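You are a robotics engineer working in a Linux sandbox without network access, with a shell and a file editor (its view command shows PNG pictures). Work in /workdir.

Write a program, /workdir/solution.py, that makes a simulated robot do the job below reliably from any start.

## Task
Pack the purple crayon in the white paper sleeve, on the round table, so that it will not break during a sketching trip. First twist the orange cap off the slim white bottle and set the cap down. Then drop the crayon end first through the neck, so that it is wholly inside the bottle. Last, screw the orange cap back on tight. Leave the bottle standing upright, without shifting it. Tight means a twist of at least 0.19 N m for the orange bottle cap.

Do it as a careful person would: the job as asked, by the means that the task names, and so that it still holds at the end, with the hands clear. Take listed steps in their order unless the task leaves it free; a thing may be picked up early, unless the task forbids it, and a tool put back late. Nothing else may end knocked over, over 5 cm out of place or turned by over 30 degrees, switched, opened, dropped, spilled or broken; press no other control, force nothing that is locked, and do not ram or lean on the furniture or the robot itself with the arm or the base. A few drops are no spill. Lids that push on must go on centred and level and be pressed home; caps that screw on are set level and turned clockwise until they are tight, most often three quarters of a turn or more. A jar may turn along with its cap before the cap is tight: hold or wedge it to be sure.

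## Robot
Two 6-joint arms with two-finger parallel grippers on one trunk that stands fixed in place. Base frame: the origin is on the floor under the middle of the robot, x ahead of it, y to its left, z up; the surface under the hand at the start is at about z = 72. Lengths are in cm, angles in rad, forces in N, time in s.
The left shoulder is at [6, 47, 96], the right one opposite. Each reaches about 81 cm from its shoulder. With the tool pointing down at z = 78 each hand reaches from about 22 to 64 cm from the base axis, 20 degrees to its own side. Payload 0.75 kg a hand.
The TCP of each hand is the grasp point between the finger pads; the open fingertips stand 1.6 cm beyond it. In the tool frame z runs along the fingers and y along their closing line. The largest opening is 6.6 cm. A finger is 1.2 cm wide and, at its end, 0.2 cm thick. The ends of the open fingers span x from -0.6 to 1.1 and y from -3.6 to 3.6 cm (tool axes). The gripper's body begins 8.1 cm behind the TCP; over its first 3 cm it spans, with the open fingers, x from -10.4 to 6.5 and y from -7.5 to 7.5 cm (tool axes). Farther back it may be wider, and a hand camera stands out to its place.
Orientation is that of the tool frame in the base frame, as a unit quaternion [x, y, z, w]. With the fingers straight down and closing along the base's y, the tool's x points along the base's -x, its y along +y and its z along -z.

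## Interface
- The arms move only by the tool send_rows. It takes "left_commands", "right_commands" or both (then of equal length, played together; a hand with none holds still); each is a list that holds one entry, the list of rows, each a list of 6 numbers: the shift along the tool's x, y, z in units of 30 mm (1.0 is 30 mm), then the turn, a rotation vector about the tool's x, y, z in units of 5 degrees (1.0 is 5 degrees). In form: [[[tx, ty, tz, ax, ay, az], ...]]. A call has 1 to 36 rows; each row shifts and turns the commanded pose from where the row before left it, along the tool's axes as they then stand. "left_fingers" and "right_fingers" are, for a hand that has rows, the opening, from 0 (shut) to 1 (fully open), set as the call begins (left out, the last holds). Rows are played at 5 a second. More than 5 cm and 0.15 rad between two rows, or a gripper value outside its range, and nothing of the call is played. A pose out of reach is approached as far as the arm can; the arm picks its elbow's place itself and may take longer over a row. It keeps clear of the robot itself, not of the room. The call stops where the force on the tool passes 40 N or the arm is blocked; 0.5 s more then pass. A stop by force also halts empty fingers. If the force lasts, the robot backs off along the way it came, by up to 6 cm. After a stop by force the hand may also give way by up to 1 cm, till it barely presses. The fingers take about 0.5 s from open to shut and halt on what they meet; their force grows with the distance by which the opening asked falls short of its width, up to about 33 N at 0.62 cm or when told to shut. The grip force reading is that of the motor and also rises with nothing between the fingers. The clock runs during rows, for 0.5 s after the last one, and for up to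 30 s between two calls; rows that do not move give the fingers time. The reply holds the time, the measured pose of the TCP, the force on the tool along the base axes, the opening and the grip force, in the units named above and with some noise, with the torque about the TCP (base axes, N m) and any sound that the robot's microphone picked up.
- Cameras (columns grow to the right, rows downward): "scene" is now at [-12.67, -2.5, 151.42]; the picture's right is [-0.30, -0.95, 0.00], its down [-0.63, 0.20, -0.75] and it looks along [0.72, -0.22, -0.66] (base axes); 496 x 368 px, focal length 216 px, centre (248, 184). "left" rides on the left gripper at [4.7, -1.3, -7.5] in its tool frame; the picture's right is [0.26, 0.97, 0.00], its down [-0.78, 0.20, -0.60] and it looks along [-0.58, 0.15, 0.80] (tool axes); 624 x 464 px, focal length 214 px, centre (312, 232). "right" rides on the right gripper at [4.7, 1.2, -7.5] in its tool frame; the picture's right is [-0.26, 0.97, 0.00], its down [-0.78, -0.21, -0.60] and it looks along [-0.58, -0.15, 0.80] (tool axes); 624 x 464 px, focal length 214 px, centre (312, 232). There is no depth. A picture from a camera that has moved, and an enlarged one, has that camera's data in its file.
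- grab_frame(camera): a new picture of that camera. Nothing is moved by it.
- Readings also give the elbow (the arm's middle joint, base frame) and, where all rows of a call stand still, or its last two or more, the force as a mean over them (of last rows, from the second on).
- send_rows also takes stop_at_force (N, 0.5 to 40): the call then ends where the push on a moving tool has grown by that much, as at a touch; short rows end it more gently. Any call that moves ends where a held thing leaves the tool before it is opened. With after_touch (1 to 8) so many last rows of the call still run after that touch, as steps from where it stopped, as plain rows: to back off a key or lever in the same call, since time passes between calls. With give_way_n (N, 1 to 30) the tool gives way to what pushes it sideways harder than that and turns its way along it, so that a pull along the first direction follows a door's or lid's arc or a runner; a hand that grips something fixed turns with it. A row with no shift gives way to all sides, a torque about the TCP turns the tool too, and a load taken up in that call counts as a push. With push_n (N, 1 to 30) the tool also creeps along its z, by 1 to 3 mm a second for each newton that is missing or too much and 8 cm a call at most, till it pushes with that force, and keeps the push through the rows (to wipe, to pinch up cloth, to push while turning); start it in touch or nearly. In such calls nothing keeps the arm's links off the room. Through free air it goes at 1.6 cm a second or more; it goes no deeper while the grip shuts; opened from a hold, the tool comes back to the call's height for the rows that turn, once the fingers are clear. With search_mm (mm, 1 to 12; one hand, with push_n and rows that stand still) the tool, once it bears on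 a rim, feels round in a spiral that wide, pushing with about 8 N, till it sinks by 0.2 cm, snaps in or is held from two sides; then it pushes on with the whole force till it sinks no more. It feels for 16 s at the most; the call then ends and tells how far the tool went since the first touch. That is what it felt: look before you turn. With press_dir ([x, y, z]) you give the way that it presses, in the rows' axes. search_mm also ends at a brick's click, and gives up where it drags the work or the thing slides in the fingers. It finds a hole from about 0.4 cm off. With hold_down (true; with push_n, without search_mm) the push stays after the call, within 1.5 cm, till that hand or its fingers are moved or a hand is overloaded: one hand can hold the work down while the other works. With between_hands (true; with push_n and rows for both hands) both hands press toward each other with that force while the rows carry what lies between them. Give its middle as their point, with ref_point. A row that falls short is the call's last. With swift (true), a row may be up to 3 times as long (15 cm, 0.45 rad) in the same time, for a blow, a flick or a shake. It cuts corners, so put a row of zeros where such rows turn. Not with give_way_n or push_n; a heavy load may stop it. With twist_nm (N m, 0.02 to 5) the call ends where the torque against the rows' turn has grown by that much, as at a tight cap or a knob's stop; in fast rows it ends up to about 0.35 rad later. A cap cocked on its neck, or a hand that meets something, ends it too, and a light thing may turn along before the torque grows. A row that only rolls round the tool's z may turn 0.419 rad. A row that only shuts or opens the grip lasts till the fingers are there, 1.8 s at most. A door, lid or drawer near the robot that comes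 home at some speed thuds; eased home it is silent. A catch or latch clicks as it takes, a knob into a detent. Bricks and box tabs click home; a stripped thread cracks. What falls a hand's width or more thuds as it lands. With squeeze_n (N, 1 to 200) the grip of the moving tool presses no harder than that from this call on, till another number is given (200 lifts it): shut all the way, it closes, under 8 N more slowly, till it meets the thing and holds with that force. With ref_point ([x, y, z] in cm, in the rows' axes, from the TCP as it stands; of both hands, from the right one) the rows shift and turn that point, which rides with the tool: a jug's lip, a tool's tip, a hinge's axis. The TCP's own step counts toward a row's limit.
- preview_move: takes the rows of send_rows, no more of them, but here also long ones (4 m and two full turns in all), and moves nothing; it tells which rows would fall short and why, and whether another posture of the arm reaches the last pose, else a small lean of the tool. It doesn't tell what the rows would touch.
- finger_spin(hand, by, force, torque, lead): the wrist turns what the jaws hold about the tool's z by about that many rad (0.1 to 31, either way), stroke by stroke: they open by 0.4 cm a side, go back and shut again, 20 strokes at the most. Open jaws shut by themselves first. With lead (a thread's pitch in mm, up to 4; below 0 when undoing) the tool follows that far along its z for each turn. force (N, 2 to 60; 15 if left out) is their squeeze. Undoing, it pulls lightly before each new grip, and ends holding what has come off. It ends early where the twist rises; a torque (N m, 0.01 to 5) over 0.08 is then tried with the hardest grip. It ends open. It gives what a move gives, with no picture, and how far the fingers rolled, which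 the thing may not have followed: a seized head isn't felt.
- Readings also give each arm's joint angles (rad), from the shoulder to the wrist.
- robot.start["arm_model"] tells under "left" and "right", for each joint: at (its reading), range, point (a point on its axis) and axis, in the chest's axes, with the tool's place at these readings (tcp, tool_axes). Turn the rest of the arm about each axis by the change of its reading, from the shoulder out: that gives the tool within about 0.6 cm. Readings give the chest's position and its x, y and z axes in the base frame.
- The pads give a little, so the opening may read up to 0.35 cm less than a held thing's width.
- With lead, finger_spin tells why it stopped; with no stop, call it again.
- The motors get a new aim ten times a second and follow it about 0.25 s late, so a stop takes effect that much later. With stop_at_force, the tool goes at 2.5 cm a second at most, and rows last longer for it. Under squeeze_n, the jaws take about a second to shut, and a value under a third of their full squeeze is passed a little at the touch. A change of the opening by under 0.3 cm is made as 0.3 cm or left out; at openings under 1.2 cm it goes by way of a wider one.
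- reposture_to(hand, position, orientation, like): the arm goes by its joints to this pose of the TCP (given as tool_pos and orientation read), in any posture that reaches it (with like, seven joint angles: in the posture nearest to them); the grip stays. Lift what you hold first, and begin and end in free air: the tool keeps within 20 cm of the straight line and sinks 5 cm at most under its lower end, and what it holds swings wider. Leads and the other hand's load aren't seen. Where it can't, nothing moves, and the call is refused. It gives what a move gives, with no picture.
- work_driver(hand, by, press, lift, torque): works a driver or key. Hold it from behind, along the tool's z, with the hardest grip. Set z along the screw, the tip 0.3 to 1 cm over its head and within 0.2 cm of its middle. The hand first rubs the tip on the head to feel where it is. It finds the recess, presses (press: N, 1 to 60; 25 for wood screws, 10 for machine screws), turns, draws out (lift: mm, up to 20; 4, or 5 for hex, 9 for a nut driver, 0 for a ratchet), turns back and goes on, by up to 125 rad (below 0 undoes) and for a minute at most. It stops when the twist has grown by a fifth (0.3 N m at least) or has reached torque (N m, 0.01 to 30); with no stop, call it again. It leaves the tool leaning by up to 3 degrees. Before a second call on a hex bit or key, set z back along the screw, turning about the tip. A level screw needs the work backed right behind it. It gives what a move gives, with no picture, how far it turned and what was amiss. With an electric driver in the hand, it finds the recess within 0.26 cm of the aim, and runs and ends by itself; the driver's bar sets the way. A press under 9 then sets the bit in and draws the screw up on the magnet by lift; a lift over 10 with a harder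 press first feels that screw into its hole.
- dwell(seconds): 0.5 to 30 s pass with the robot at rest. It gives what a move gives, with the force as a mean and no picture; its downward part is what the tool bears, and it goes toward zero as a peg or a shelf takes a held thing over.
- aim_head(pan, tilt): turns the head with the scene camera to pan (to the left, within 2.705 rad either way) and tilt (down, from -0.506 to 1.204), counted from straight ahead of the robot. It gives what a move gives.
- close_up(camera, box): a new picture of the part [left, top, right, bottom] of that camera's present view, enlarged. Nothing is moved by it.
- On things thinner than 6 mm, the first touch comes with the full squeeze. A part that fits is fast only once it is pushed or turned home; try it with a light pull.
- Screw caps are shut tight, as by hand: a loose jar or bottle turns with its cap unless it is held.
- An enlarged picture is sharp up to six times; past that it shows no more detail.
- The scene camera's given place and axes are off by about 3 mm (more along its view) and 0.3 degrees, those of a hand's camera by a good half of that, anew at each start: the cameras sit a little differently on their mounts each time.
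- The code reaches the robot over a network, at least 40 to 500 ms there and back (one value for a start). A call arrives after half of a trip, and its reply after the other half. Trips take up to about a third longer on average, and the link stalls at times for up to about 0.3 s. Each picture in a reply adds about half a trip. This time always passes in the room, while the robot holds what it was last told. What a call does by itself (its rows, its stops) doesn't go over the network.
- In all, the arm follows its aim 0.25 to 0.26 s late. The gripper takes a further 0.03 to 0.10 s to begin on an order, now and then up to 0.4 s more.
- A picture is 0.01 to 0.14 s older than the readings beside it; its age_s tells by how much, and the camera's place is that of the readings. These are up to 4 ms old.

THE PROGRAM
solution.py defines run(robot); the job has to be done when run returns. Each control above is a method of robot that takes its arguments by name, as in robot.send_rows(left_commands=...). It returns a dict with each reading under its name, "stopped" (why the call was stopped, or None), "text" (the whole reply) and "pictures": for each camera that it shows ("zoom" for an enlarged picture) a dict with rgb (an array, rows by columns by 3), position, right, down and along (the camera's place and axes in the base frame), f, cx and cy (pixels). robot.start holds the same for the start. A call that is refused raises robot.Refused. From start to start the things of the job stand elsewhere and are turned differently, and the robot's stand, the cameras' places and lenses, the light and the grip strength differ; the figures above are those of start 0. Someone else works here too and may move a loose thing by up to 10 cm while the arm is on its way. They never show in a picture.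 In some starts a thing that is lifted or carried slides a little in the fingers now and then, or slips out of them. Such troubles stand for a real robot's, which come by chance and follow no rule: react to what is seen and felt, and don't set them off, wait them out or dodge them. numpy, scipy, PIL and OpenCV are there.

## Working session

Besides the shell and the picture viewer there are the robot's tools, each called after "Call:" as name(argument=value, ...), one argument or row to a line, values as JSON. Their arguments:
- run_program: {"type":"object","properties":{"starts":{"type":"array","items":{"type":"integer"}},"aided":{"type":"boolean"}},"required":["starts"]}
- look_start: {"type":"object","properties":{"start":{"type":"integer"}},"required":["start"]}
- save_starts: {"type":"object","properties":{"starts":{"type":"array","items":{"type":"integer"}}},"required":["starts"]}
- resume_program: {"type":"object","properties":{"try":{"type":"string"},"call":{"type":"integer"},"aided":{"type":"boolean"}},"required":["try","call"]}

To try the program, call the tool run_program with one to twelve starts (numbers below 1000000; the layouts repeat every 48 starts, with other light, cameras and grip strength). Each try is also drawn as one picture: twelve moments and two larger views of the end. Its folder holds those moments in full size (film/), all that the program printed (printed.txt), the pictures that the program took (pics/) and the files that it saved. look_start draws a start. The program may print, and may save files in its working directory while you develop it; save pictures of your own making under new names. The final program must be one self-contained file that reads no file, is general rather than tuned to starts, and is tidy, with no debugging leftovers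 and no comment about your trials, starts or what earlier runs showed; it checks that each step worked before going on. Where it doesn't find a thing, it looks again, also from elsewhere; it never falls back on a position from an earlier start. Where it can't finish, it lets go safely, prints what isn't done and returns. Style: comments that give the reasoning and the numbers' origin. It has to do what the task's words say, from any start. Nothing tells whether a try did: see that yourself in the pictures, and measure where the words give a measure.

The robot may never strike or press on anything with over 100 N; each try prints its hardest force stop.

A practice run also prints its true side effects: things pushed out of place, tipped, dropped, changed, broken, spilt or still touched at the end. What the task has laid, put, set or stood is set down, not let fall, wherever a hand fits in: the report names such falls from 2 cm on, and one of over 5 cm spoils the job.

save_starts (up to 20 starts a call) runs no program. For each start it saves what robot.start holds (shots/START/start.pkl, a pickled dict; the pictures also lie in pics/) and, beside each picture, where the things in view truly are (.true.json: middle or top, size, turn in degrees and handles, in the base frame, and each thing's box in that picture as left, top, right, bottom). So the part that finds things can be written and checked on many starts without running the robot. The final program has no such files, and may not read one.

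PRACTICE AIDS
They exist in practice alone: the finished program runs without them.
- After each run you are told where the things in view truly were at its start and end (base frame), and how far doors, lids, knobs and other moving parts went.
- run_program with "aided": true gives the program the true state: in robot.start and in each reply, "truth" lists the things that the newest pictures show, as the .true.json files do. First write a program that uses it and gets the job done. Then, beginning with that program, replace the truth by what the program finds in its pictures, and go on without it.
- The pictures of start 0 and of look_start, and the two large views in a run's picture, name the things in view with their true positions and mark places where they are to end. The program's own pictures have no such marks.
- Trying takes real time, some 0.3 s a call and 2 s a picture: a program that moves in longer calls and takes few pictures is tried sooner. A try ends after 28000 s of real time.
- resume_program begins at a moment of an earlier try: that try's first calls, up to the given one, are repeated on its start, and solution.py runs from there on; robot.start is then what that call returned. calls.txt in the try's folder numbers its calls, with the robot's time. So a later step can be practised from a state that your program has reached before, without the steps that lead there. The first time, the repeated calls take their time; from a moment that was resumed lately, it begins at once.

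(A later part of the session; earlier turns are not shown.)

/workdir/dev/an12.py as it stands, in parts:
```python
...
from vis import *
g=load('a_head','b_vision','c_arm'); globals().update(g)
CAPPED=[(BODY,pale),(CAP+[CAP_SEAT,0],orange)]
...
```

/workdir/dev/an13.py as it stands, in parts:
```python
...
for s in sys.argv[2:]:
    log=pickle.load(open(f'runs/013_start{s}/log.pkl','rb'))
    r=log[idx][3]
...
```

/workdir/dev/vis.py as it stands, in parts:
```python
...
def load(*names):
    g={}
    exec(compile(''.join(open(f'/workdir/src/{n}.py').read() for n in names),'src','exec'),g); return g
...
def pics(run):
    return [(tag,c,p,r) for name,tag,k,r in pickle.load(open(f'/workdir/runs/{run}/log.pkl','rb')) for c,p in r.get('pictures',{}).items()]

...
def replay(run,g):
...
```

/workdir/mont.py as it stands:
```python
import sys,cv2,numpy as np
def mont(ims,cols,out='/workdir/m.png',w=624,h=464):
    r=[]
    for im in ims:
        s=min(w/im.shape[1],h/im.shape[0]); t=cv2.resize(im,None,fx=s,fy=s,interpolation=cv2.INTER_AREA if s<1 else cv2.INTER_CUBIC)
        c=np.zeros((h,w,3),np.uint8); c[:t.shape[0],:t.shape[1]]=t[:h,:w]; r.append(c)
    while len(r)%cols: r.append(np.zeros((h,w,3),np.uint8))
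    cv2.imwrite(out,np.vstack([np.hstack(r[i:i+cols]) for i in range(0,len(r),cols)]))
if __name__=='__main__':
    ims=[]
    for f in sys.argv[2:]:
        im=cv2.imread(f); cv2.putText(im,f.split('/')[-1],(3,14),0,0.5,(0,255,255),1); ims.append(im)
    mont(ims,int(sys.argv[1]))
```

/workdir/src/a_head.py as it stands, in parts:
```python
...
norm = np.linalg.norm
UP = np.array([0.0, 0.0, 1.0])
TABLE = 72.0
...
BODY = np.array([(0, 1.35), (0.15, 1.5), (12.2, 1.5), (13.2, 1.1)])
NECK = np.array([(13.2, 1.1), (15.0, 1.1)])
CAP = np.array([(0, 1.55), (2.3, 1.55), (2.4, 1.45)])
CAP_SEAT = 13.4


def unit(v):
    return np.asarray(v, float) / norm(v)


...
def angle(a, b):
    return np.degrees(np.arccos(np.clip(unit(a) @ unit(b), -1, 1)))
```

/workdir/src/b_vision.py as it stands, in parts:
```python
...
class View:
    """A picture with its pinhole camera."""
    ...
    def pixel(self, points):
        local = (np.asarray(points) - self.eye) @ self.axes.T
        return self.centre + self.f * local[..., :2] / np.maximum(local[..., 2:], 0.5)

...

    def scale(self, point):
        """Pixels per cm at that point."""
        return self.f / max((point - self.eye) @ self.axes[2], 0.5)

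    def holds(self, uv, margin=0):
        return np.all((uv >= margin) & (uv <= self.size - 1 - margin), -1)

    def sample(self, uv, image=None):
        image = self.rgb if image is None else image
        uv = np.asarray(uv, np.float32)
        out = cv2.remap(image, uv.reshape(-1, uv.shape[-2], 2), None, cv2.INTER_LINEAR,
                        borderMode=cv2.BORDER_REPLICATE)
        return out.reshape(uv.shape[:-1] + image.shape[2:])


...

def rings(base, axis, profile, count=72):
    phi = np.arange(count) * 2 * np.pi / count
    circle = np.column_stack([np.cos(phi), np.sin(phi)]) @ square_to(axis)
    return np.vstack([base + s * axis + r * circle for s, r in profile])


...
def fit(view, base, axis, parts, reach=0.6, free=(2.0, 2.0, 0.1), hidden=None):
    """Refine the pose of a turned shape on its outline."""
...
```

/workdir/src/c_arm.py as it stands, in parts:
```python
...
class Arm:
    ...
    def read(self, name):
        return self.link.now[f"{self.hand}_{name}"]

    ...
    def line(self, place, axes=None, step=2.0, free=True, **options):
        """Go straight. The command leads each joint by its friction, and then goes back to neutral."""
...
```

View /workdir/m.png

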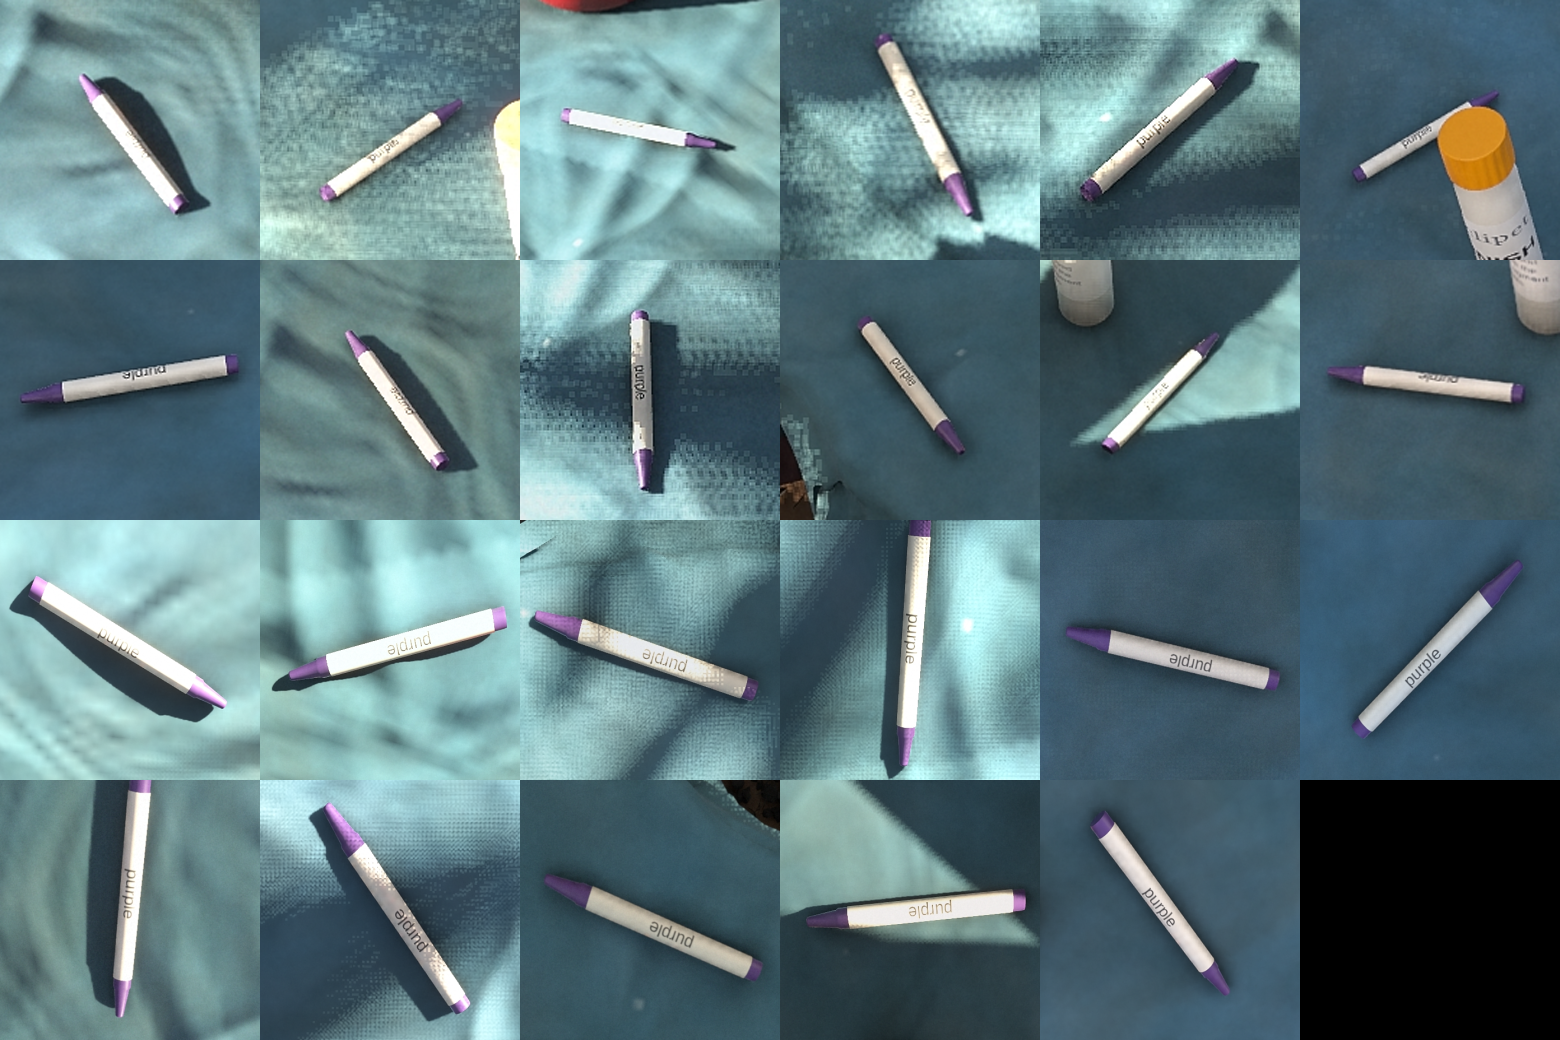

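```bash
cd /workdir; ls runs/013_start0; cat > dev/an14.py <<'E'
import sys; sys.path.insert(0,'dev')
from vis import *
g=load('a_head','b_vision','c_arm'); globals().update(g)
for s in [0,1,5,9,11,12,15,22,23,30,32,6]:
    log=pickle.load(open(f'runs/013_start{s}/log.pkl','rb'))
    last={}
    for i,l in enumerate(log):
        for t in l[3].get('truth',[]) or []:
            if t['name'] in last and norm(np.array(t['centre'])-last[t['name']])>0.15: print(s,i,t['name'],last[t['name']],t['centre'])
            last[t['name']]=np.array(t['centre'])
    if len(log)<20 or s not in(12,15,30,6): continue
    v=View(log[5][3]['pictures']['zoom'])
    T={t['name']:t for t in log[0][3]['truth']}['crayon']
    c=np.array(T['centre']); a=np.radians(T['yaw']); ax=np.array([np.cos(a),np.sin(a),0]); sd=unit(np.cross(ax,c-v.eye))
    S,Rr=np.meshgrid(np.arange(-6,6,0.01),np.arange(-1,1,0.01))
    im=v.sample(v.pixel(c+S[...,None]*ax+Rr[...,None]*sd))
    im=np.ascontiguousarray(im[:,:,::-1].astype(np.uint8))
    for k in range(12): cv2.line(im,(k*100,0),(k*100,20),(0,255,255))
    cv2.imwrite(f'/tmp/c{s}.png',im)
cv2.imwrite('m.png',np.vstack([cv2.imread(f'/tmp/c{s}.png') for s in (15,30,6)]))
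link,arms,T,it=replay('013_start6',g)
print(arms['right'].chain.limits, arms['right'].chain.kink)
E
python dev/an14.py; cat lay.py
```

```text
calls.txt
film
film.png
log.pkl
notes.pkl
pics
printed.txt
solution.py
1 12 paint tube [ 58.1 -52.1  72.7] [59.7, -53.8, 72.7]
1 12 paint tube [ 59.7 -53.8  72.7] [68.8, -42.4, 72.7]
1 12 paint tube [ 68.8 -42.4  72.7] [61.3, -55.6, 72.7]
1 12 paint tube [ 61.3 -55.6  72.7] [70.2, -44.3, 72.7]
1 12 paint tube [ 70.2 -44.3  72.7] [62.6, -57.5, 72.7]
1 12 tube cap [ 72.3 -39.3  73.1] [73.7, -41.2, 73.1]
1 12 paint tube [ 62.6 -57.5  72.7] [71.9, -46.0, 72.7]
1 13 paint tube [ 71.9 -46.   72.7] [58.1, -52.1, 72.7]
1 13 paint tube [ 58.1 -52.1  72.7] [59.7, -53.8, 72.7]
1 13 paint tube [ 59.7 -53.8  72.7] [68.8, -42.4, 72.7]
1 13 paint tube [ 68.8 -42.4  72.7] [61.3, -55.6, 72.7]
1 13 paint tube [ 61.3 -55.6  72.7] [70.2, -44.3, 72.7]
1 13 tube cap [ 73.7 -41.2  73.1] [72.3, -39.3, 73.1]
1 13 paint tube [ 70.2 -44.3  72.7] [62.6, -57.5, 72.7]
1 13 tube cap [ 72.3 -39.3  73.1] [73.7, -41.2, 73.1]
1 13 paint tube [ 62.6 -57.5  72.7] [71.9, -46.0, 72.7]
12 12 paint tube [ 54.6 -48.5  72.7] [65.2, -38.9, 72.7]
12 12 paint tube [ 65.2 -38.9  72.7] [56.2, -50.3, 72.7]
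12 12 paint tube [ 56.2 -50.3  72.7] [66.6, -40.8, 72.7]
12 12 paint tube [ 66.6 -40.8  72.7] [57.8, -52.0, 72.7]
12 12 paint tube [ 57.8 -52.   72.7] [68.3, -42.4, 72.7]
12 13 paint tube [ 68.3 -42.4  72.7] [54.6, -48.5, 72.7]
12 13 paint tube [ 54.6 -48.5  72.7] [65.2, -38.9, 72.7]
12 13 paint tube [ 65.2 -38.9  72.7] [56.2, -50.3, 72.7]
12 13 paint tube [ 56.2 -50.3  72.7] [66.6, -40.8, 72.7]
12 13 paint tube [ 66.6 -40.8  72.7] [57.8, -52.0, 72.7]
12 13 paint tube [ 57.8 -52.   72.7] [68.3, -42.4, 72.7]
12 14 paint tube [ 68.3 -42.4  72.7] [54.6, -48.5, 72.7]
15 8 paint tube [78.6 13.6 72.7] [77.9, -0.7, 72.7]
15 9 paint tube [77.9 -0.7 72.7] [78.6, 13.6, 72.7]
15 9 paint tube [78.6 13.6 72.7] [77.9, -0.7, 72.7]
15 10 paint tube [77.9 -0.7 72.7] [78.6, 13.6, 72.7]
15 10 paint tube [78.6 13.6 72.7] [77.9, -0.7, 72.7]
15 11 paint tube [77.9 -0.7 72.7] [78.6, 13.6, 72.7]
15 11 paint tube [78.6 13.6 72.7] [77.9, -0.7, 72.7]
22 12 paint tube [ 54.6 -48.5  72.7] [56.2, -50.3, 72.7]
22 12 paint tube [ 56.2 -50.3  72.7] [65.2, -38.9, 72.7]
22 12 paint tube [ 65.2 -38.9  72.7] [57.8, -52.0, 72.7]
22 12 paint tube [ 57.8 -52.   72.7] [66.6, -40.8, 72.7]
22 12 paint tube [ 66.6 -40.8  72.7] [59.1, -54.0, 72.7]
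22 12 paint tube [ 59.1 -54.   72.7] [68.3, -42.4, 72.7]
22 13 paint tube [ 68.3 -42.4  72.7] [54.6, -48.5, 72.7]
22 13 paint tube [ 54.6 -48.5  72.7] [56.2, -50.3, 72.7]
22 13 paint tube [ 56.2 -50.3  72.7] [65.2, -38.9, 72.7]
22 13 paint tube [ 65.2 -38.9  72.7] [57.8, -52.0, 72.7]
22 13 paint tube [ 57.8 -52.   72.7] [66.6, -40.8, 72.7]
22 13 paint tube [ 66.6 -40.8  72.7] [59.1, -54.0, 72.7]
22 13 paint tube [ 59.1 -54.   72.7] [68.3, -42.4, 72.7]
22 14 paint tube [ 68.3 -42.4  72.7] [54.6, -48.5, 72.7]
32 12 paint tube [ 65.2 -38.9  72.7] [54.6, -48.5, 72.7]
32 12 paint tube [ 54.6 -48.5  72.7] [66.6, -40.8, 72.7]
32 13 paint tube [ 66.6 -40.8  72.7] [65.2, -38.9, 72.7]
32 13 paint tube [ 65.2 -38.9  72.7] [54.6, -48.5, 72.7]
32 13 paint tube [ 54.6 -48.5  72.7] [66.6, -40.8, 72.7]
32 13 tube cap [ 68.8 -35.8  73.1] [70.2, -37.7, 73.1]
32 14 paint tube [ 66.6 -40.8  72.7] [54.6, -48.5, 72.7]
32 14 paint tube [ 54.6 -48.5  72.7] [65.2, -38.9, 72.7]
32 14 paint tube [ 65.2 -38.9  72.7] [56.2, -50.3, 72.7]
32 15 paint tube [ 56.2 -50.3  72.7] [54.6, -48.5, 72.7]
32 15 paint tube [ 54.6 -48.5  72.7] [65.2, -38.9, 72.7]
32 15 paint tube [ 65.2 -38.9  72.7] [56.2, -50.3, 72.7]
6 12 paint tube [ 65.2 -38.9  72.7] [66.6, -40.8, 72.7]
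6 12 paint tube [ 66.6 -40.8  72.7] [68.3, -42.4, 72.7]
6 12 paint tube [ 68.3 -42.4  72.7] [54.6, -48.5, 72.7]
6 12 paint tube [ 54.6 -48.5  72.7] [56.2, -50.3, 72.7]
6 12 paint tube [ 56.2 -50.3  72.7] [69.9, -44.2, 72.7]
6 12 paint tube [ 69.9 -44.2  72.7] [57.8, -52.0, 72.7]
6 13 paint tube [ 57.8 -52.   72.7] [65.2, -38.9, 72.7]
6 13 paint tube [ 65.2 -38.9  72.7] [66.6, -40.8, 72.7]
6 13 paint tube [ 66.6 -40.8  72.7] [54.6, -48.5, 72.7]
6 13 paint tube [ 54.6 -48.5  72.7] [68.3, -42.4, 72.7]
6 13 paint tube [ 68.3 -42.4  72.7] [56.2, -50.3, 72.7]
6 13 paint tube [ 56.2 -50.3  72.7] [69.9, -44.2, 72.7]
6 13 paint tube [ 69.9 -44.2  72.7] [57.8, -52.0, 72.7]
6 14 paint tube [ 57.8 -52.   72.7] [65.2, -38.9, 72.7]
6 14 paint tube [ 65.2 -38.9  72.7] [54.6, -48.5, 72.7]
6 14 paint tube [ 54.6 -48.5  72.7] [66.6, -40.8, 72.7]
6 14 paint tube [ 66.6 -40.8  72.7] [56.2, -50.3, 72.7]
6 14 paint tube [ 56.2 -50.3  72.7] [68.3, -42.4, 72.7]
6 15 paint tube [ 68.3 -42.4  72.7] [65.2, -38.9, 72.7]
6 15 paint tube [ 65.2 -38.9  72.7] [54.6, -48.5, 72.7]
6 15 paint tube [ 54.6 -48.5  72.7] [66.6, -40.8, 72.7]
6 15 paint tube [ 66.6 -40.8  72.7] [56.2, -50.3, 72.7]
6 15 paint tube [ 56.2 -50.3  72.7] [68.3, -42.4, 72.7]
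6 16 paint tube [ 68.3 -42.4  72.7] [65.2, -38.9, 72.7]
[[-3.054 -1.815  0.035 -3.054 -1.833 -3.054]
 [ 3.054  1.222  3.107  3.054  2.199  3.054]] 0.19588125172739534
import json,pickle,sys,glob,os
import numpy as np
for s in sorted(int(d) for d in os.listdir('shots')):
    th={}
    for c in ('scene','left','right'):
        for t in json.load(open(f'shots/{s}/pics/000_{c}.true.json'))['things']:
            th.setdefault(t['name'],t); 
    b=np.array(th['empty varnish bottle']['centre'][:2]); c=np.array(th['crayon']['centre'][:2])
    R=np.array([6,-47]);L=np.array([6,47])
    n=np.linalg.norm
    oth=[(round(n(np.array(t['centre'][:2])-b)),round(n(np.array(t['centre'][:2])-c)),k) for k,t in th.items() if k not in('empty varnish bottle','crayon','orange bottle cap')]
    print(s,'bottle',b,'dR %.1f dL %.1f'%(n(b-R),n(b-L)),'crayon',c,th['crayon']['yaw'],'dR %.1f dL %.1f'%(n(c-R),n(c-L)),'b-c %.1f'%n(b-c),th.get('white bottle cap',{}).get('centre'),min(oth) if oth else '')
```

View /workdir/m.png

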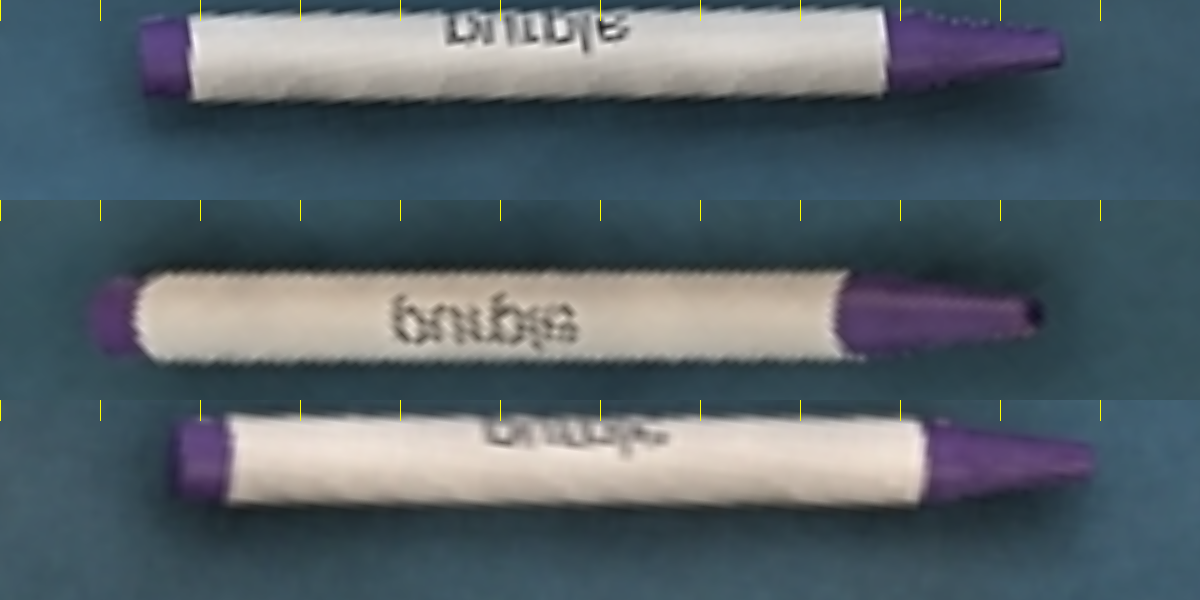

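```bash
cd /workdir; mkdir -p old/src2; cp src/* old/src2/
python - <<'E'
s=open('src/a_head.py').read()
s=s.replace("CAP_SEAT = 13.4\n","""CAP_SEAT = 13.4
BUTT = np.array([(0, 0.4), (0.5, 0.4)])
SLEEVE = np.array([(0.5, 0.425), (7.45, 0.425)])
POINT = np.array([(7.45, 0.4), (7.8, 0.4), (9.2, 0.16)])
CRAYON_LENGTH, CRAYON_RADIUS = 9.2, 0.42
""")
open('src/a_head.py','w').write(s)
s=open('src/b_vision.py').read()
s=s.replace('''def rings(''','''def purple(rgb):
    r, g, b = np.moveaxis(rgb, -1, 0)
    return np.clip(np.minimum(r - 0.9 * g, b - g) / (g + 30), -0.1, 0.3)


CAPPED = [(CAP + [CAP_SEAT, 0], orange), (BODY, pale)]
UNCAPPED = [(BODY, pale), (NECK, pale)]
LOOSE_CAP = [(CAP, orange)]
CRAYON = [(POINT, purple), (SLEEVE, pale), (BUTT, purple)]


def rings(''',1)
s=s.replace('''    def scale(self''','''    def level(self, points, height):
        """Where the lines of sight through these points meet that height."""
        sight = points - self.eye
        return self.eye + sight * (height - self.eye[2]) / sight[..., 2:]

    def scale(self''',1)
s+='''

def stripes(view, parts, bases, axes):
    """For many poses at once: how much more each part has its colour than what lies beside it."""
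    side = np.cross(axes, bases - view.eye)
    side /= norm(side, axis=1, keepdims=True)
    scores = []
    for profile, look in parts:
        image = look(view.rgb).astype(np.float32)
        s = np.linspace(profile[0, 0], profile[-1, 0], 13)[1::2]
        middle = bases[:, None] + s[:, None] * axes[:, None]
        out = np.interp(s, *profile.T)[:, None] * side[:, None]
        half = [np.minimum(view.sample(view.pixel(middle), image), view.sample(view.pixel(middle + 0.5 * k * out), image))
                - view.sample(view.pixel(middle + k * (1.2 * out + 0.35 * side[:, None])), image) for k in (-1, 1)]
        scores.append(np.clip(np.minimum(*half), -0.1, 0.3).mean(1))
    return np.mean(scores, 0)


def search(view, parts, lying, low, high, count=3):
    """The likeliest poses of a thing that stands or lies on the table between those corners."""
    step = 0.2 if lying else 0.3
    grid = np.mgrid[low[0]:high[0]:step, low[1]:high[1]:step].reshape(2, -1).T
    found = []
    for profile, look in [part for part in parts if part[1] is parts[0][1]]:
        along = profile[:, 0].mean()
        seeds = np.insert(grid, 2, TABLE + (lying or along), axis=1)
        uv = view.pixel(seeds)
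        seeds, uv = seeds[view.holds(uv)], uv[view.holds(uv)].round().astype(int)
        strength = look(view.rgb[uv[:, 1], uv[:, 0]])
        seeds = seeds[strength > (0.8 if look is pale else 0.08)]
        yaws = np.radians(np.arange(0, 360, 2.5))
        for axis in np.column_stack([np.cos(yaws), np.sin(yaws), 0 * yaws]) if lying else [UP]:
            found.append(np.hstack([seeds - along * axis, np.broadcast_to(axis, seeds.shape)]))
    poses = np.vstack(found)
    if not len(poses):
        return []
    score = np.concatenate([stripes(view, parts, chunk[:, :3], chunk[:, 3:])
                            for chunk in np.array_split(poses, len(poses) // 30000 + 1)])
    best = []
    while len(best) < count and score.max() > 0.05:
        pose = poses[score.argmax()]
        best.append((pose[:3], pose[3:], score.max()))
        score[norm(poses[:, :3] - pose[:3], axis=1) < 3] = 0
    return best
'''
open('src/b_vision.py','w').write(s)
E
cat > dev/an15.py <<'E'
import sys,time,json; sys.path.insert(0,'dev')
from vis import *
g=load('a_head','b_vision','c_arm'); globals().update(g)
def rep(view,T,tag):
    b=np.array(T['empty varnish bottle']['centre']); b[2]=72
    c=np.array(T['crayon']['centre']); a=np.radians(T['crayon']['yaw']); ax=np.array([np.cos(a),np.sin(a),0]); c0=c-4.6*ax
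    t=time.time(); B=search(view,CAPPED,0,(15,-55),(75,45)); t1=time.time()-t; C=search(view,CRAYON,0.42,(15,-55),(75,45)); t2=time.time()-t-t1
    print(tag,'B',[(round(norm(p-b),1),round(float(s),2)) for p,_,s in B],'C',[(round(norm(p-c0),1),round(angle(x,ax)),round(float(s),2)) for p,x,s in C],'%.1f %.1f'%(t1,t2))
np.set_printoptions(legacy='1.25')
for s in [0,1,5,9,11,12,15,22,23,30,32,6]:
    log=pickle.load(open(f'runs/013_start{s}/log.pkl','rb'))
    T={t['name']:t for t in log[0][3]['truth']}
    rep(View(log[3][3]['pictures']['zoom']),T,s)
E
python dev/an15.py
```

```text
0 B [(1.2, 0.28), (1.9, 0.22), (39.1, 0.12)] C [(0.2, 2, 0.17), (8.2, 178, 0.15), (57.7, 180, 0.09)] 0.1 4.0
1 B [(0.4, 0.17), (42.8, 0.13), (26.7, 0.13)] C [(1.1, 0, 0.23), (7.6, 180, 0.19), (41.8, 70, 0.1)] 0.1 6.0
5 B [(1.4, 0.27), (2.1, 0.18), (27.2, 0.13)] C [(0.8, 2, 0.21), (7.6, 178, 0.19), (58.2, 167, 0.09)] 0.1 1.1
9 B [(0.7, 0.19), (25.2, 0.13), (21.9, 0.1)] C [(0.7, 0, 0.23), (8.6, 180, 0.21), (63.5, 118, 0.1)] 0.1 3.8
11 B [(0.9, 0.29), (2.4, 0.22), (3.7, 0.13)] C [(0.4, 1, 0.22), (8.1, 179, 0.2), (61.1, 49, 0.09)] 0.1 1.7
12 B [(1.4, 0.3), (1.7, 0.27), (34.9, 0.12)] C [(0.2, 0, 0.15), (8.4, 180, 0.14), (24.3, 108, 0.09)] 0.0 6.6
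15 B [(0.7, 0.3), (2.3, 0.27), (21.8, 0.14)] C [(0.6, 0, 0.23), (8.1, 180, 0.2), (16.7, 176, 0.07)] 0.0 0.1
22 B [(0.4, 0.28), (29.0, 0.12), (3.4, 0.11)] C [(0.4, 0, 0.18), (8.3, 180, 0.17), (49.2, 60, 0.1)] 0.1 4.0
23 B [(0.8, 0.27), (2.8, 0.17), (40.3, 0.12)] C [(0.6, 2, 0.22), (8.4, 178, 0.2), (56.9, 104, 0.08)] 0.1 2.9
30 B [(0.8, 0.3), (2.3, 0.28), (4.0, 0.17)] C [(0.6, 0, 0.23), (7.7, 180, 0.21), (64.7, 177, 0.1)] 0.1 4.8
32 B [(1.3, 0.21), (1.8, 0.11), (20.4, 0.1)] C [(0.4, 0, 0.21), (8.1, 180, 0.17), (52.7, 165, 0.07)] 0.1 0.9
6 B [(1.0, 0.3), (2.1, 0.3), (4.0, 0.12)] C [(0.6, 0, 0.25), (8.6, 180, 0.22), (42.9, 29, 0.08)] 0.0 9.9
```

```bash
cd /workdir; cat > dev/an16.py <<'E'
import sys,time,json; sys.path.insert(0,'dev')
from vis import *
g=load('a_head','b_vision','c_arm'); globals().update(g)
np.set_printoptions(legacy='1.25',precision=2)
for s in [0,1,5,9,11,12,15,22,23,30,32,6]:
    log=pickle.load(open(f'runs/013_start{s}/log.pkl','rb'))
    T={t['name']:t for t in log[0][3]['truth']}
    out=[]
    for i in (3,5,19):
        if i>=len(log): continue
        v=View(log[i][3]['pictures']['zoom'])
        c=np.array(T['crayon']['centre']); uv=v.pixel(c).astype(int) if i<19 else (v.size//2); w=int(6*v.scale(c)) if i<19 else 250
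        sub=v.rgb[max(uv[1]-w,0):uv[1]+w,max(uv[0]-w,0):uv[0]+w].reshape(-1,3)
        r,gg,b=sub.T; p=np.minimum(r-0.9*gg,b-gg)/(gg+30); k=max(4,int(len(sub)*0.003)); idx=np.argsort(-p)[:k]
        out.append((np.median(sub[idx],0).astype(int).tolist(),round(float(np.median(p[idx])),2)))
    print(s,out)
E
python dev/an16.py
```

```text
0 [([154, 129, 165], 0.25), ([176, 129, 189], 0.35), ([200, 138, 214], 0.44)]
1 [([113, 95, 122], 0.23), ([152, 105, 159], 0.34)]
5 [([107, 88, 124], 0.26), ([149, 109, 167], 0.37), ([160, 114, 180], 0.39)]
9 [([143, 111, 155], 0.29), ([150, 108, 160], 0.36), ([155, 106, 171], 0.44)]
11 [([55, 37, 68], 0.29), ([90, 63, 105], 0.36), ([173, 126, 189], 0.38)]
12 [([76, 63, 103], 0.18), ([82, 63, 112], 0.27), ([83, 60, 118], 0.3)]
15 [([74, 61, 96], 0.21), ([86, 67, 117], 0.27), ([79, 63, 121], 0.24)]
22 [([93, 67, 88], 0.28), ([146, 104, 157], 0.35), ([146, 102, 162], 0.39)]
23 [([59, 40, 73], 0.24), ([116, 86, 132], 0.31), ([183, 128, 205], 0.43)]
30 [([81, 65, 93], 0.22), ([82, 60, 97], 0.3), ([76, 54, 95], 0.31)]
32 [([73, 60, 83], 0.23), ([120, 92, 130], 0.32), ([175, 119, 179], 0.38)]
6 [([93, 74, 106], 0.23), ([94, 68, 116], 0.32), ([95, 68, 126], 0.33)]
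```

```bash
cd /workdir; python - <<'E'
s=open('src/b_vision.py').read()
s=s.replace("s = np.linspace(profile[0, 0], profile[-1, 0], 13)[1::2]","s = np.linspace(profile[0, 0] + 0.1, profile[-1, 0] - 0.1, 7)")
s=s.replace("0.8 if look is pale else 0.08","0.8 if look is pale else 0.12").replace("np.arange(0, 360, 2.5)","np.arange(0, 360, 3)").replace("step = 0.2 if lying else 0.3","step = 0.25")
open('src/b_vision.py','w').write(s)
E
cat >> dev/an15.py <<'E'
ims=[]
for s in [0,1,5,9,11,12,15,22,23,30,32,6]:
    log=pickle.load(open(f'runs/013_start{s}/log.pkl','rb'))
    T={t['name']:t for t in log[0][3]['truth']}
    b=np.array(T['empty varnish bottle']['centre']); b[2]=72
    c=np.array(T['crayon']['centre']); a=np.radians(T['crayon']['yaw']); ax=np.array([np.cos(a),np.sin(a),0]); c0=c-4.6*ax
    v=View(log[4][3]['pictures']['zoom']); p,x,sc=search(v,CAPPED,0,b-6,b+6)[0]; f=fit(v,p,x,CAPPED,1.2,(1.5,0.01,0.03))
    print(s,'B',p-b,round(sc,2),f.base-b,np.degrees(f.axis[:2]),f.share,end=' ')
    v=View(log[5][3]['pictures']['zoom'])
    for p,x,sc in search(v,CRAYON,0.42,c-8,c+8,2):
        f=fit(v,p,x,CRAYON,0.4,(1,0.01,0.1)); e=v.level(np.array([f.base,f.base+9.2*f.axis]),72.42)
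        print('| C',round(sc,2),(e.mean(0)-c)[:2],round(angle(e[1]-e[0],ax),1),round(norm(e[1]-e[0]),2),f.share,end=' ')
    print()
E
python dev/an15.py
```

```text
0 B [(1.5, 0.27), (1.6, 0.23), (39.2, 0.12)] C [(0.4, 1, 0.18), (8.1, 179, 0.16), (53.7, 110, 0.09)] 0.1 1.0
1 B [(0.3, 0.17), (42.0, 0.13), (26.8, 0.11)] C [(1.3, 1, 0.22), (7.5, 179, 0.19), (41.8, 68, 0.1)] 0.1 2.3
5 B [(1.1, 0.25), (39.5, 0.13), (27.9, 0.12)] C [(0.8, 2, 0.21), (7.0, 178, 0.17), (58.3, 170, 0.1)] 0.1 0.4
9 B [(0.4, 0.2), (21.5, 0.11), (28.7, 0.1)] C [(0.6, 0, 0.24), (8.2, 180, 0.21), (63.6, 117, 0.1)] 0.1 1.1
11 B [(0.9, 0.29), (2.2, 0.23), (34.4, 0.13)] C [(0.4, 0, 0.24), (8.2, 180, 0.21), (62.5, 51, 0.1)] 0.1 0.5
12 B [(0.6, 0.3), (29.6, 0.12), (37.4, 0.11)] C [(0.0, 0, 0.16), (8.1, 180, 0.14), (46.8, 42, 0.1)] 0.1 3.7
15 B [(0.4, 0.3), (2.7, 0.24), (20.8, 0.15)] C [(0.4, 2, 0.22), (7.9, 178, 0.2), (16.6, 178, 0.07)] 0.1 0.1
22 B [(1.3, 0.27), (1.8, 0.19), (43.0, 0.11)] C [(0.4, 0, 0.18), (8.2, 180, 0.18), (49.3, 60, 0.1)] 0.1 0.7
23 B [(1.1, 0.26), (2.1, 0.15), (40.1, 0.13)] C [(0.6, 2, 0.22), (8.6, 178, 0.2), (56.9, 104, 0.07)] 0.1 0.6
30 B [(0.4, 0.3), (2.8, 0.24), (3.5, 0.18)] C [(0.5, 1, 0.23), (7.7, 179, 0.21), (65.0, 58, 0.09)] 0.1 1.8
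32 B [(1.4, 0.21), (1.6, 0.1), (16.2, 0.09)] C [(0.5, 0, 0.23), (7.9, 180, 0.17), (51.6, 177, 0.07)] 0.1 0.3
6 B [(0.5, 0.3), (2.8, 0.23), (24.3, 0.11)] C [(0.9, 1, 0.25), (8.4, 179, 0.22), (42.8, 28, 0.09)] 0.1 3.0
0 B [-0.75  0.25  0.  ] 0.26 [-0.469  0.167  0.   ] [0.065 0.073] [0.97  0.983] | C 0.21 [-0.481  0.12 ] 0.3 9.14 [0.636 1.    0.857] | C 0.2 [-1.13  -0.146] 179.5 9.23 [0.214 0.946 0.286] 
1 B [ 0.   -0.25  0.  ] 0.2 [-0.689  0.211 -0.   ] [-0.685  0.247] [0.737 0.947] | C 0.26 [-1.099  0.299] 0.4 9.05 [1.    0.974 1.   ] | C 0.21 [-1.546  1.508] 179.7 9.19 [0.1   0.974 0.833] 
5 B [-0.75  0.75  0.  ] 0.25 [0.166 0.607 0.   ] [-0.189 -0.384] [1.    0.981] | C 0.26 [0.091 0.779] 0.3 9.13 [0.9 1.  1. ] | C 0.21 [0.302 1.673] 179.5 9.25 [0.5   1.    0.429] 
9 B [-0.25 -0.25  0.  ] 0.22 [ 0.509 -0.605  0.   ] [-0.442  0.248] [0.81  0.651] | C 0.28 [ 0.473 -0.481] 0.1 8.95 [0.8   0.977 0.667] | C 0.22 [1.475 0.096] 179.9 9.15 [0.083 0.952 0.625] 
11 B [-0.25  0.25  0.  ] 0.29 [0.271 0.397 0.   ] [-0.284 -0.114] [1.   0.91] | C 0.26 [0.223 0.378] 0.3 9.15 [0.583 1.    1.   ] | C 0.23 [-0.52  0.93] 179.5 9.2 [0.462 0.957 0.333] 
12 B [-0.5   0.25  0.  ] 0.3 [-0.031  0.191  0.   ] [-0.088 -0.036] [1. 1.] | C 0.21 [-0.101  0.259] 0.3 9.17 [0.7   0.829 0.857] | C 0.17 [-0.244  0.8  ] 179.7 9.2 [0.3   0.757 0.2  ] 
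15 B [-0.5  0.   0. ] 0.3 [0.58  0.118 0.   ] [ 0.071 -0.202] [1. 1.] | C 0.27 [0.521 0.167] 0.6 9.21 [0.692 1.    0.857] | C 0.23 [ 0.865 -1.002] 179.4 9.2 [0.214 0.939 0.857] 
22 B [0.25 0.   0.  ] 0.27 [-0.181  0.02  -0.   ] [-0.447  0.166] [1.    0.966] | C 0.24 [-0.32  -0.092] 0.2 9.08 [0.778 0.973 0.857] | C 0.2 [-0.924 -0.441] 179.8 9.17 [0.417 0.973 0.4  ] 
23 B [-0.75  0.75  0.  ] 0.29 [-0.25   0.359  0.   ] [0.122 0.009] [0.972 0.81 ] | C 0.25 [-0.28   0.445] 0.6 8.83 [0.5   0.972 1.   ] | C 0.21 [0.739 0.472] 179.5 9.25 [0.444 0.949 0.429] 
30 B [-0.5  0.   0. ] 0.3 [ 0.326 -0.174  0.   ] [ 0.435 -0.074] [1.    0.968] | C 0.27 [0.375 0.087] 0.0 9.01 [0.818 1.    0.833] | C 0.22 [1.296 0.801] 179.8 9.28 [0.222 1.    0.333] 
32 B [1.5  0.25 0.  ] 0.21 [ 0.266  0.358 -0.   ] [-0.293 -0.002] [0.735 0.925] | C 0.25 [0.188 0.469] 0.0 9.17 [1.   1.   0.75] | C 0.2 [-0.538  1.275] 179.8 9.21 [0.2   0.944 0.667] 
6 B [-0.25  0.25  0.  ] 0.3 [0.731 0.21  0.   ] [-0.266  0.216] [1.    0.971] | C 0.3 [0.639 0.253] 0.2 9.07 [0.833 1.    0.857] | C 0.24 [ 0.278 -0.655] 179.7 9.22 [0.308 0.977 0.667] 
```

```bash
cd /workdir; ls runs/010_start19/film; python - <<'E'
import cv2,glob,sys
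sys.path.insert(0,'.')
from mont import mont
f=sorted(glob.glob('runs/010_start19/film/*.png')); print(cv2.imread(f[0]).shape)
mont([cv2.imread(f[i]) for i in (5,7,9,11)],2,w=760,h=570)
E
cat dev/e6.py | head -30
```

```text
00_0s.png
01_6s.png
02_14s.png
03_29s.png
04_35s.png
05_42s.png
06_50s.png
07_57s.png
08_62s.png
09_72s.png
10_79s.png
11_79s.png
(400, 640, 3)

def roll(arm,by,rise=0,rate=0.3,**o):
    p,R=arm.aim; n=int(abs(by)/rate)+1
    rows=[[0,0,-rise/3/n,0,0,float(np.degrees(by/n)/5)] for i in range(n)]+[[0.]*6]*2
    arm.aim=p-R[:,2]*rise,R@turn([0,0,by])
    return arm.send(rows,**o)
def run(robot):
    robot=Rec(robot)
    try:
        link,L,R=restore(robot,'007_start13',74)
        b=np.array([41.5,-10.8,72])
        def peek(tag):
            state(R,tag); R.look([b,b+17*UP],0.05); tr(link)
        p,Rr=R.pose
        peek('start')
        # deliberately off-centre
        side=np.cross(UP,R.outward(b))
        R.settle(p+0.45*side,Rr); peek('off')
        for z in (88.9,88.5,88.1,87.7,87.3):
            R.line(np.append((p+0.45*side)[:2],z),Rr,step=0.2,learn=False); peek('down')
        for off in (0.3,0.15,0):
            R.line(np.append((p+off*side)[:2],87.2),Rr,step=0.2,learn=False); peek('centre')
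        state(L)
        for by in (.5,.5,.5,.5,.5,.5,.4,.4,.3,.3,.2,.2,.2,.2,.2,.2):
            roll(R,by,rise=-by*0.05); peek('turn')
            if R.read('moment')[2]>0.3: break
        state(L)
    finally: robot.save()
```

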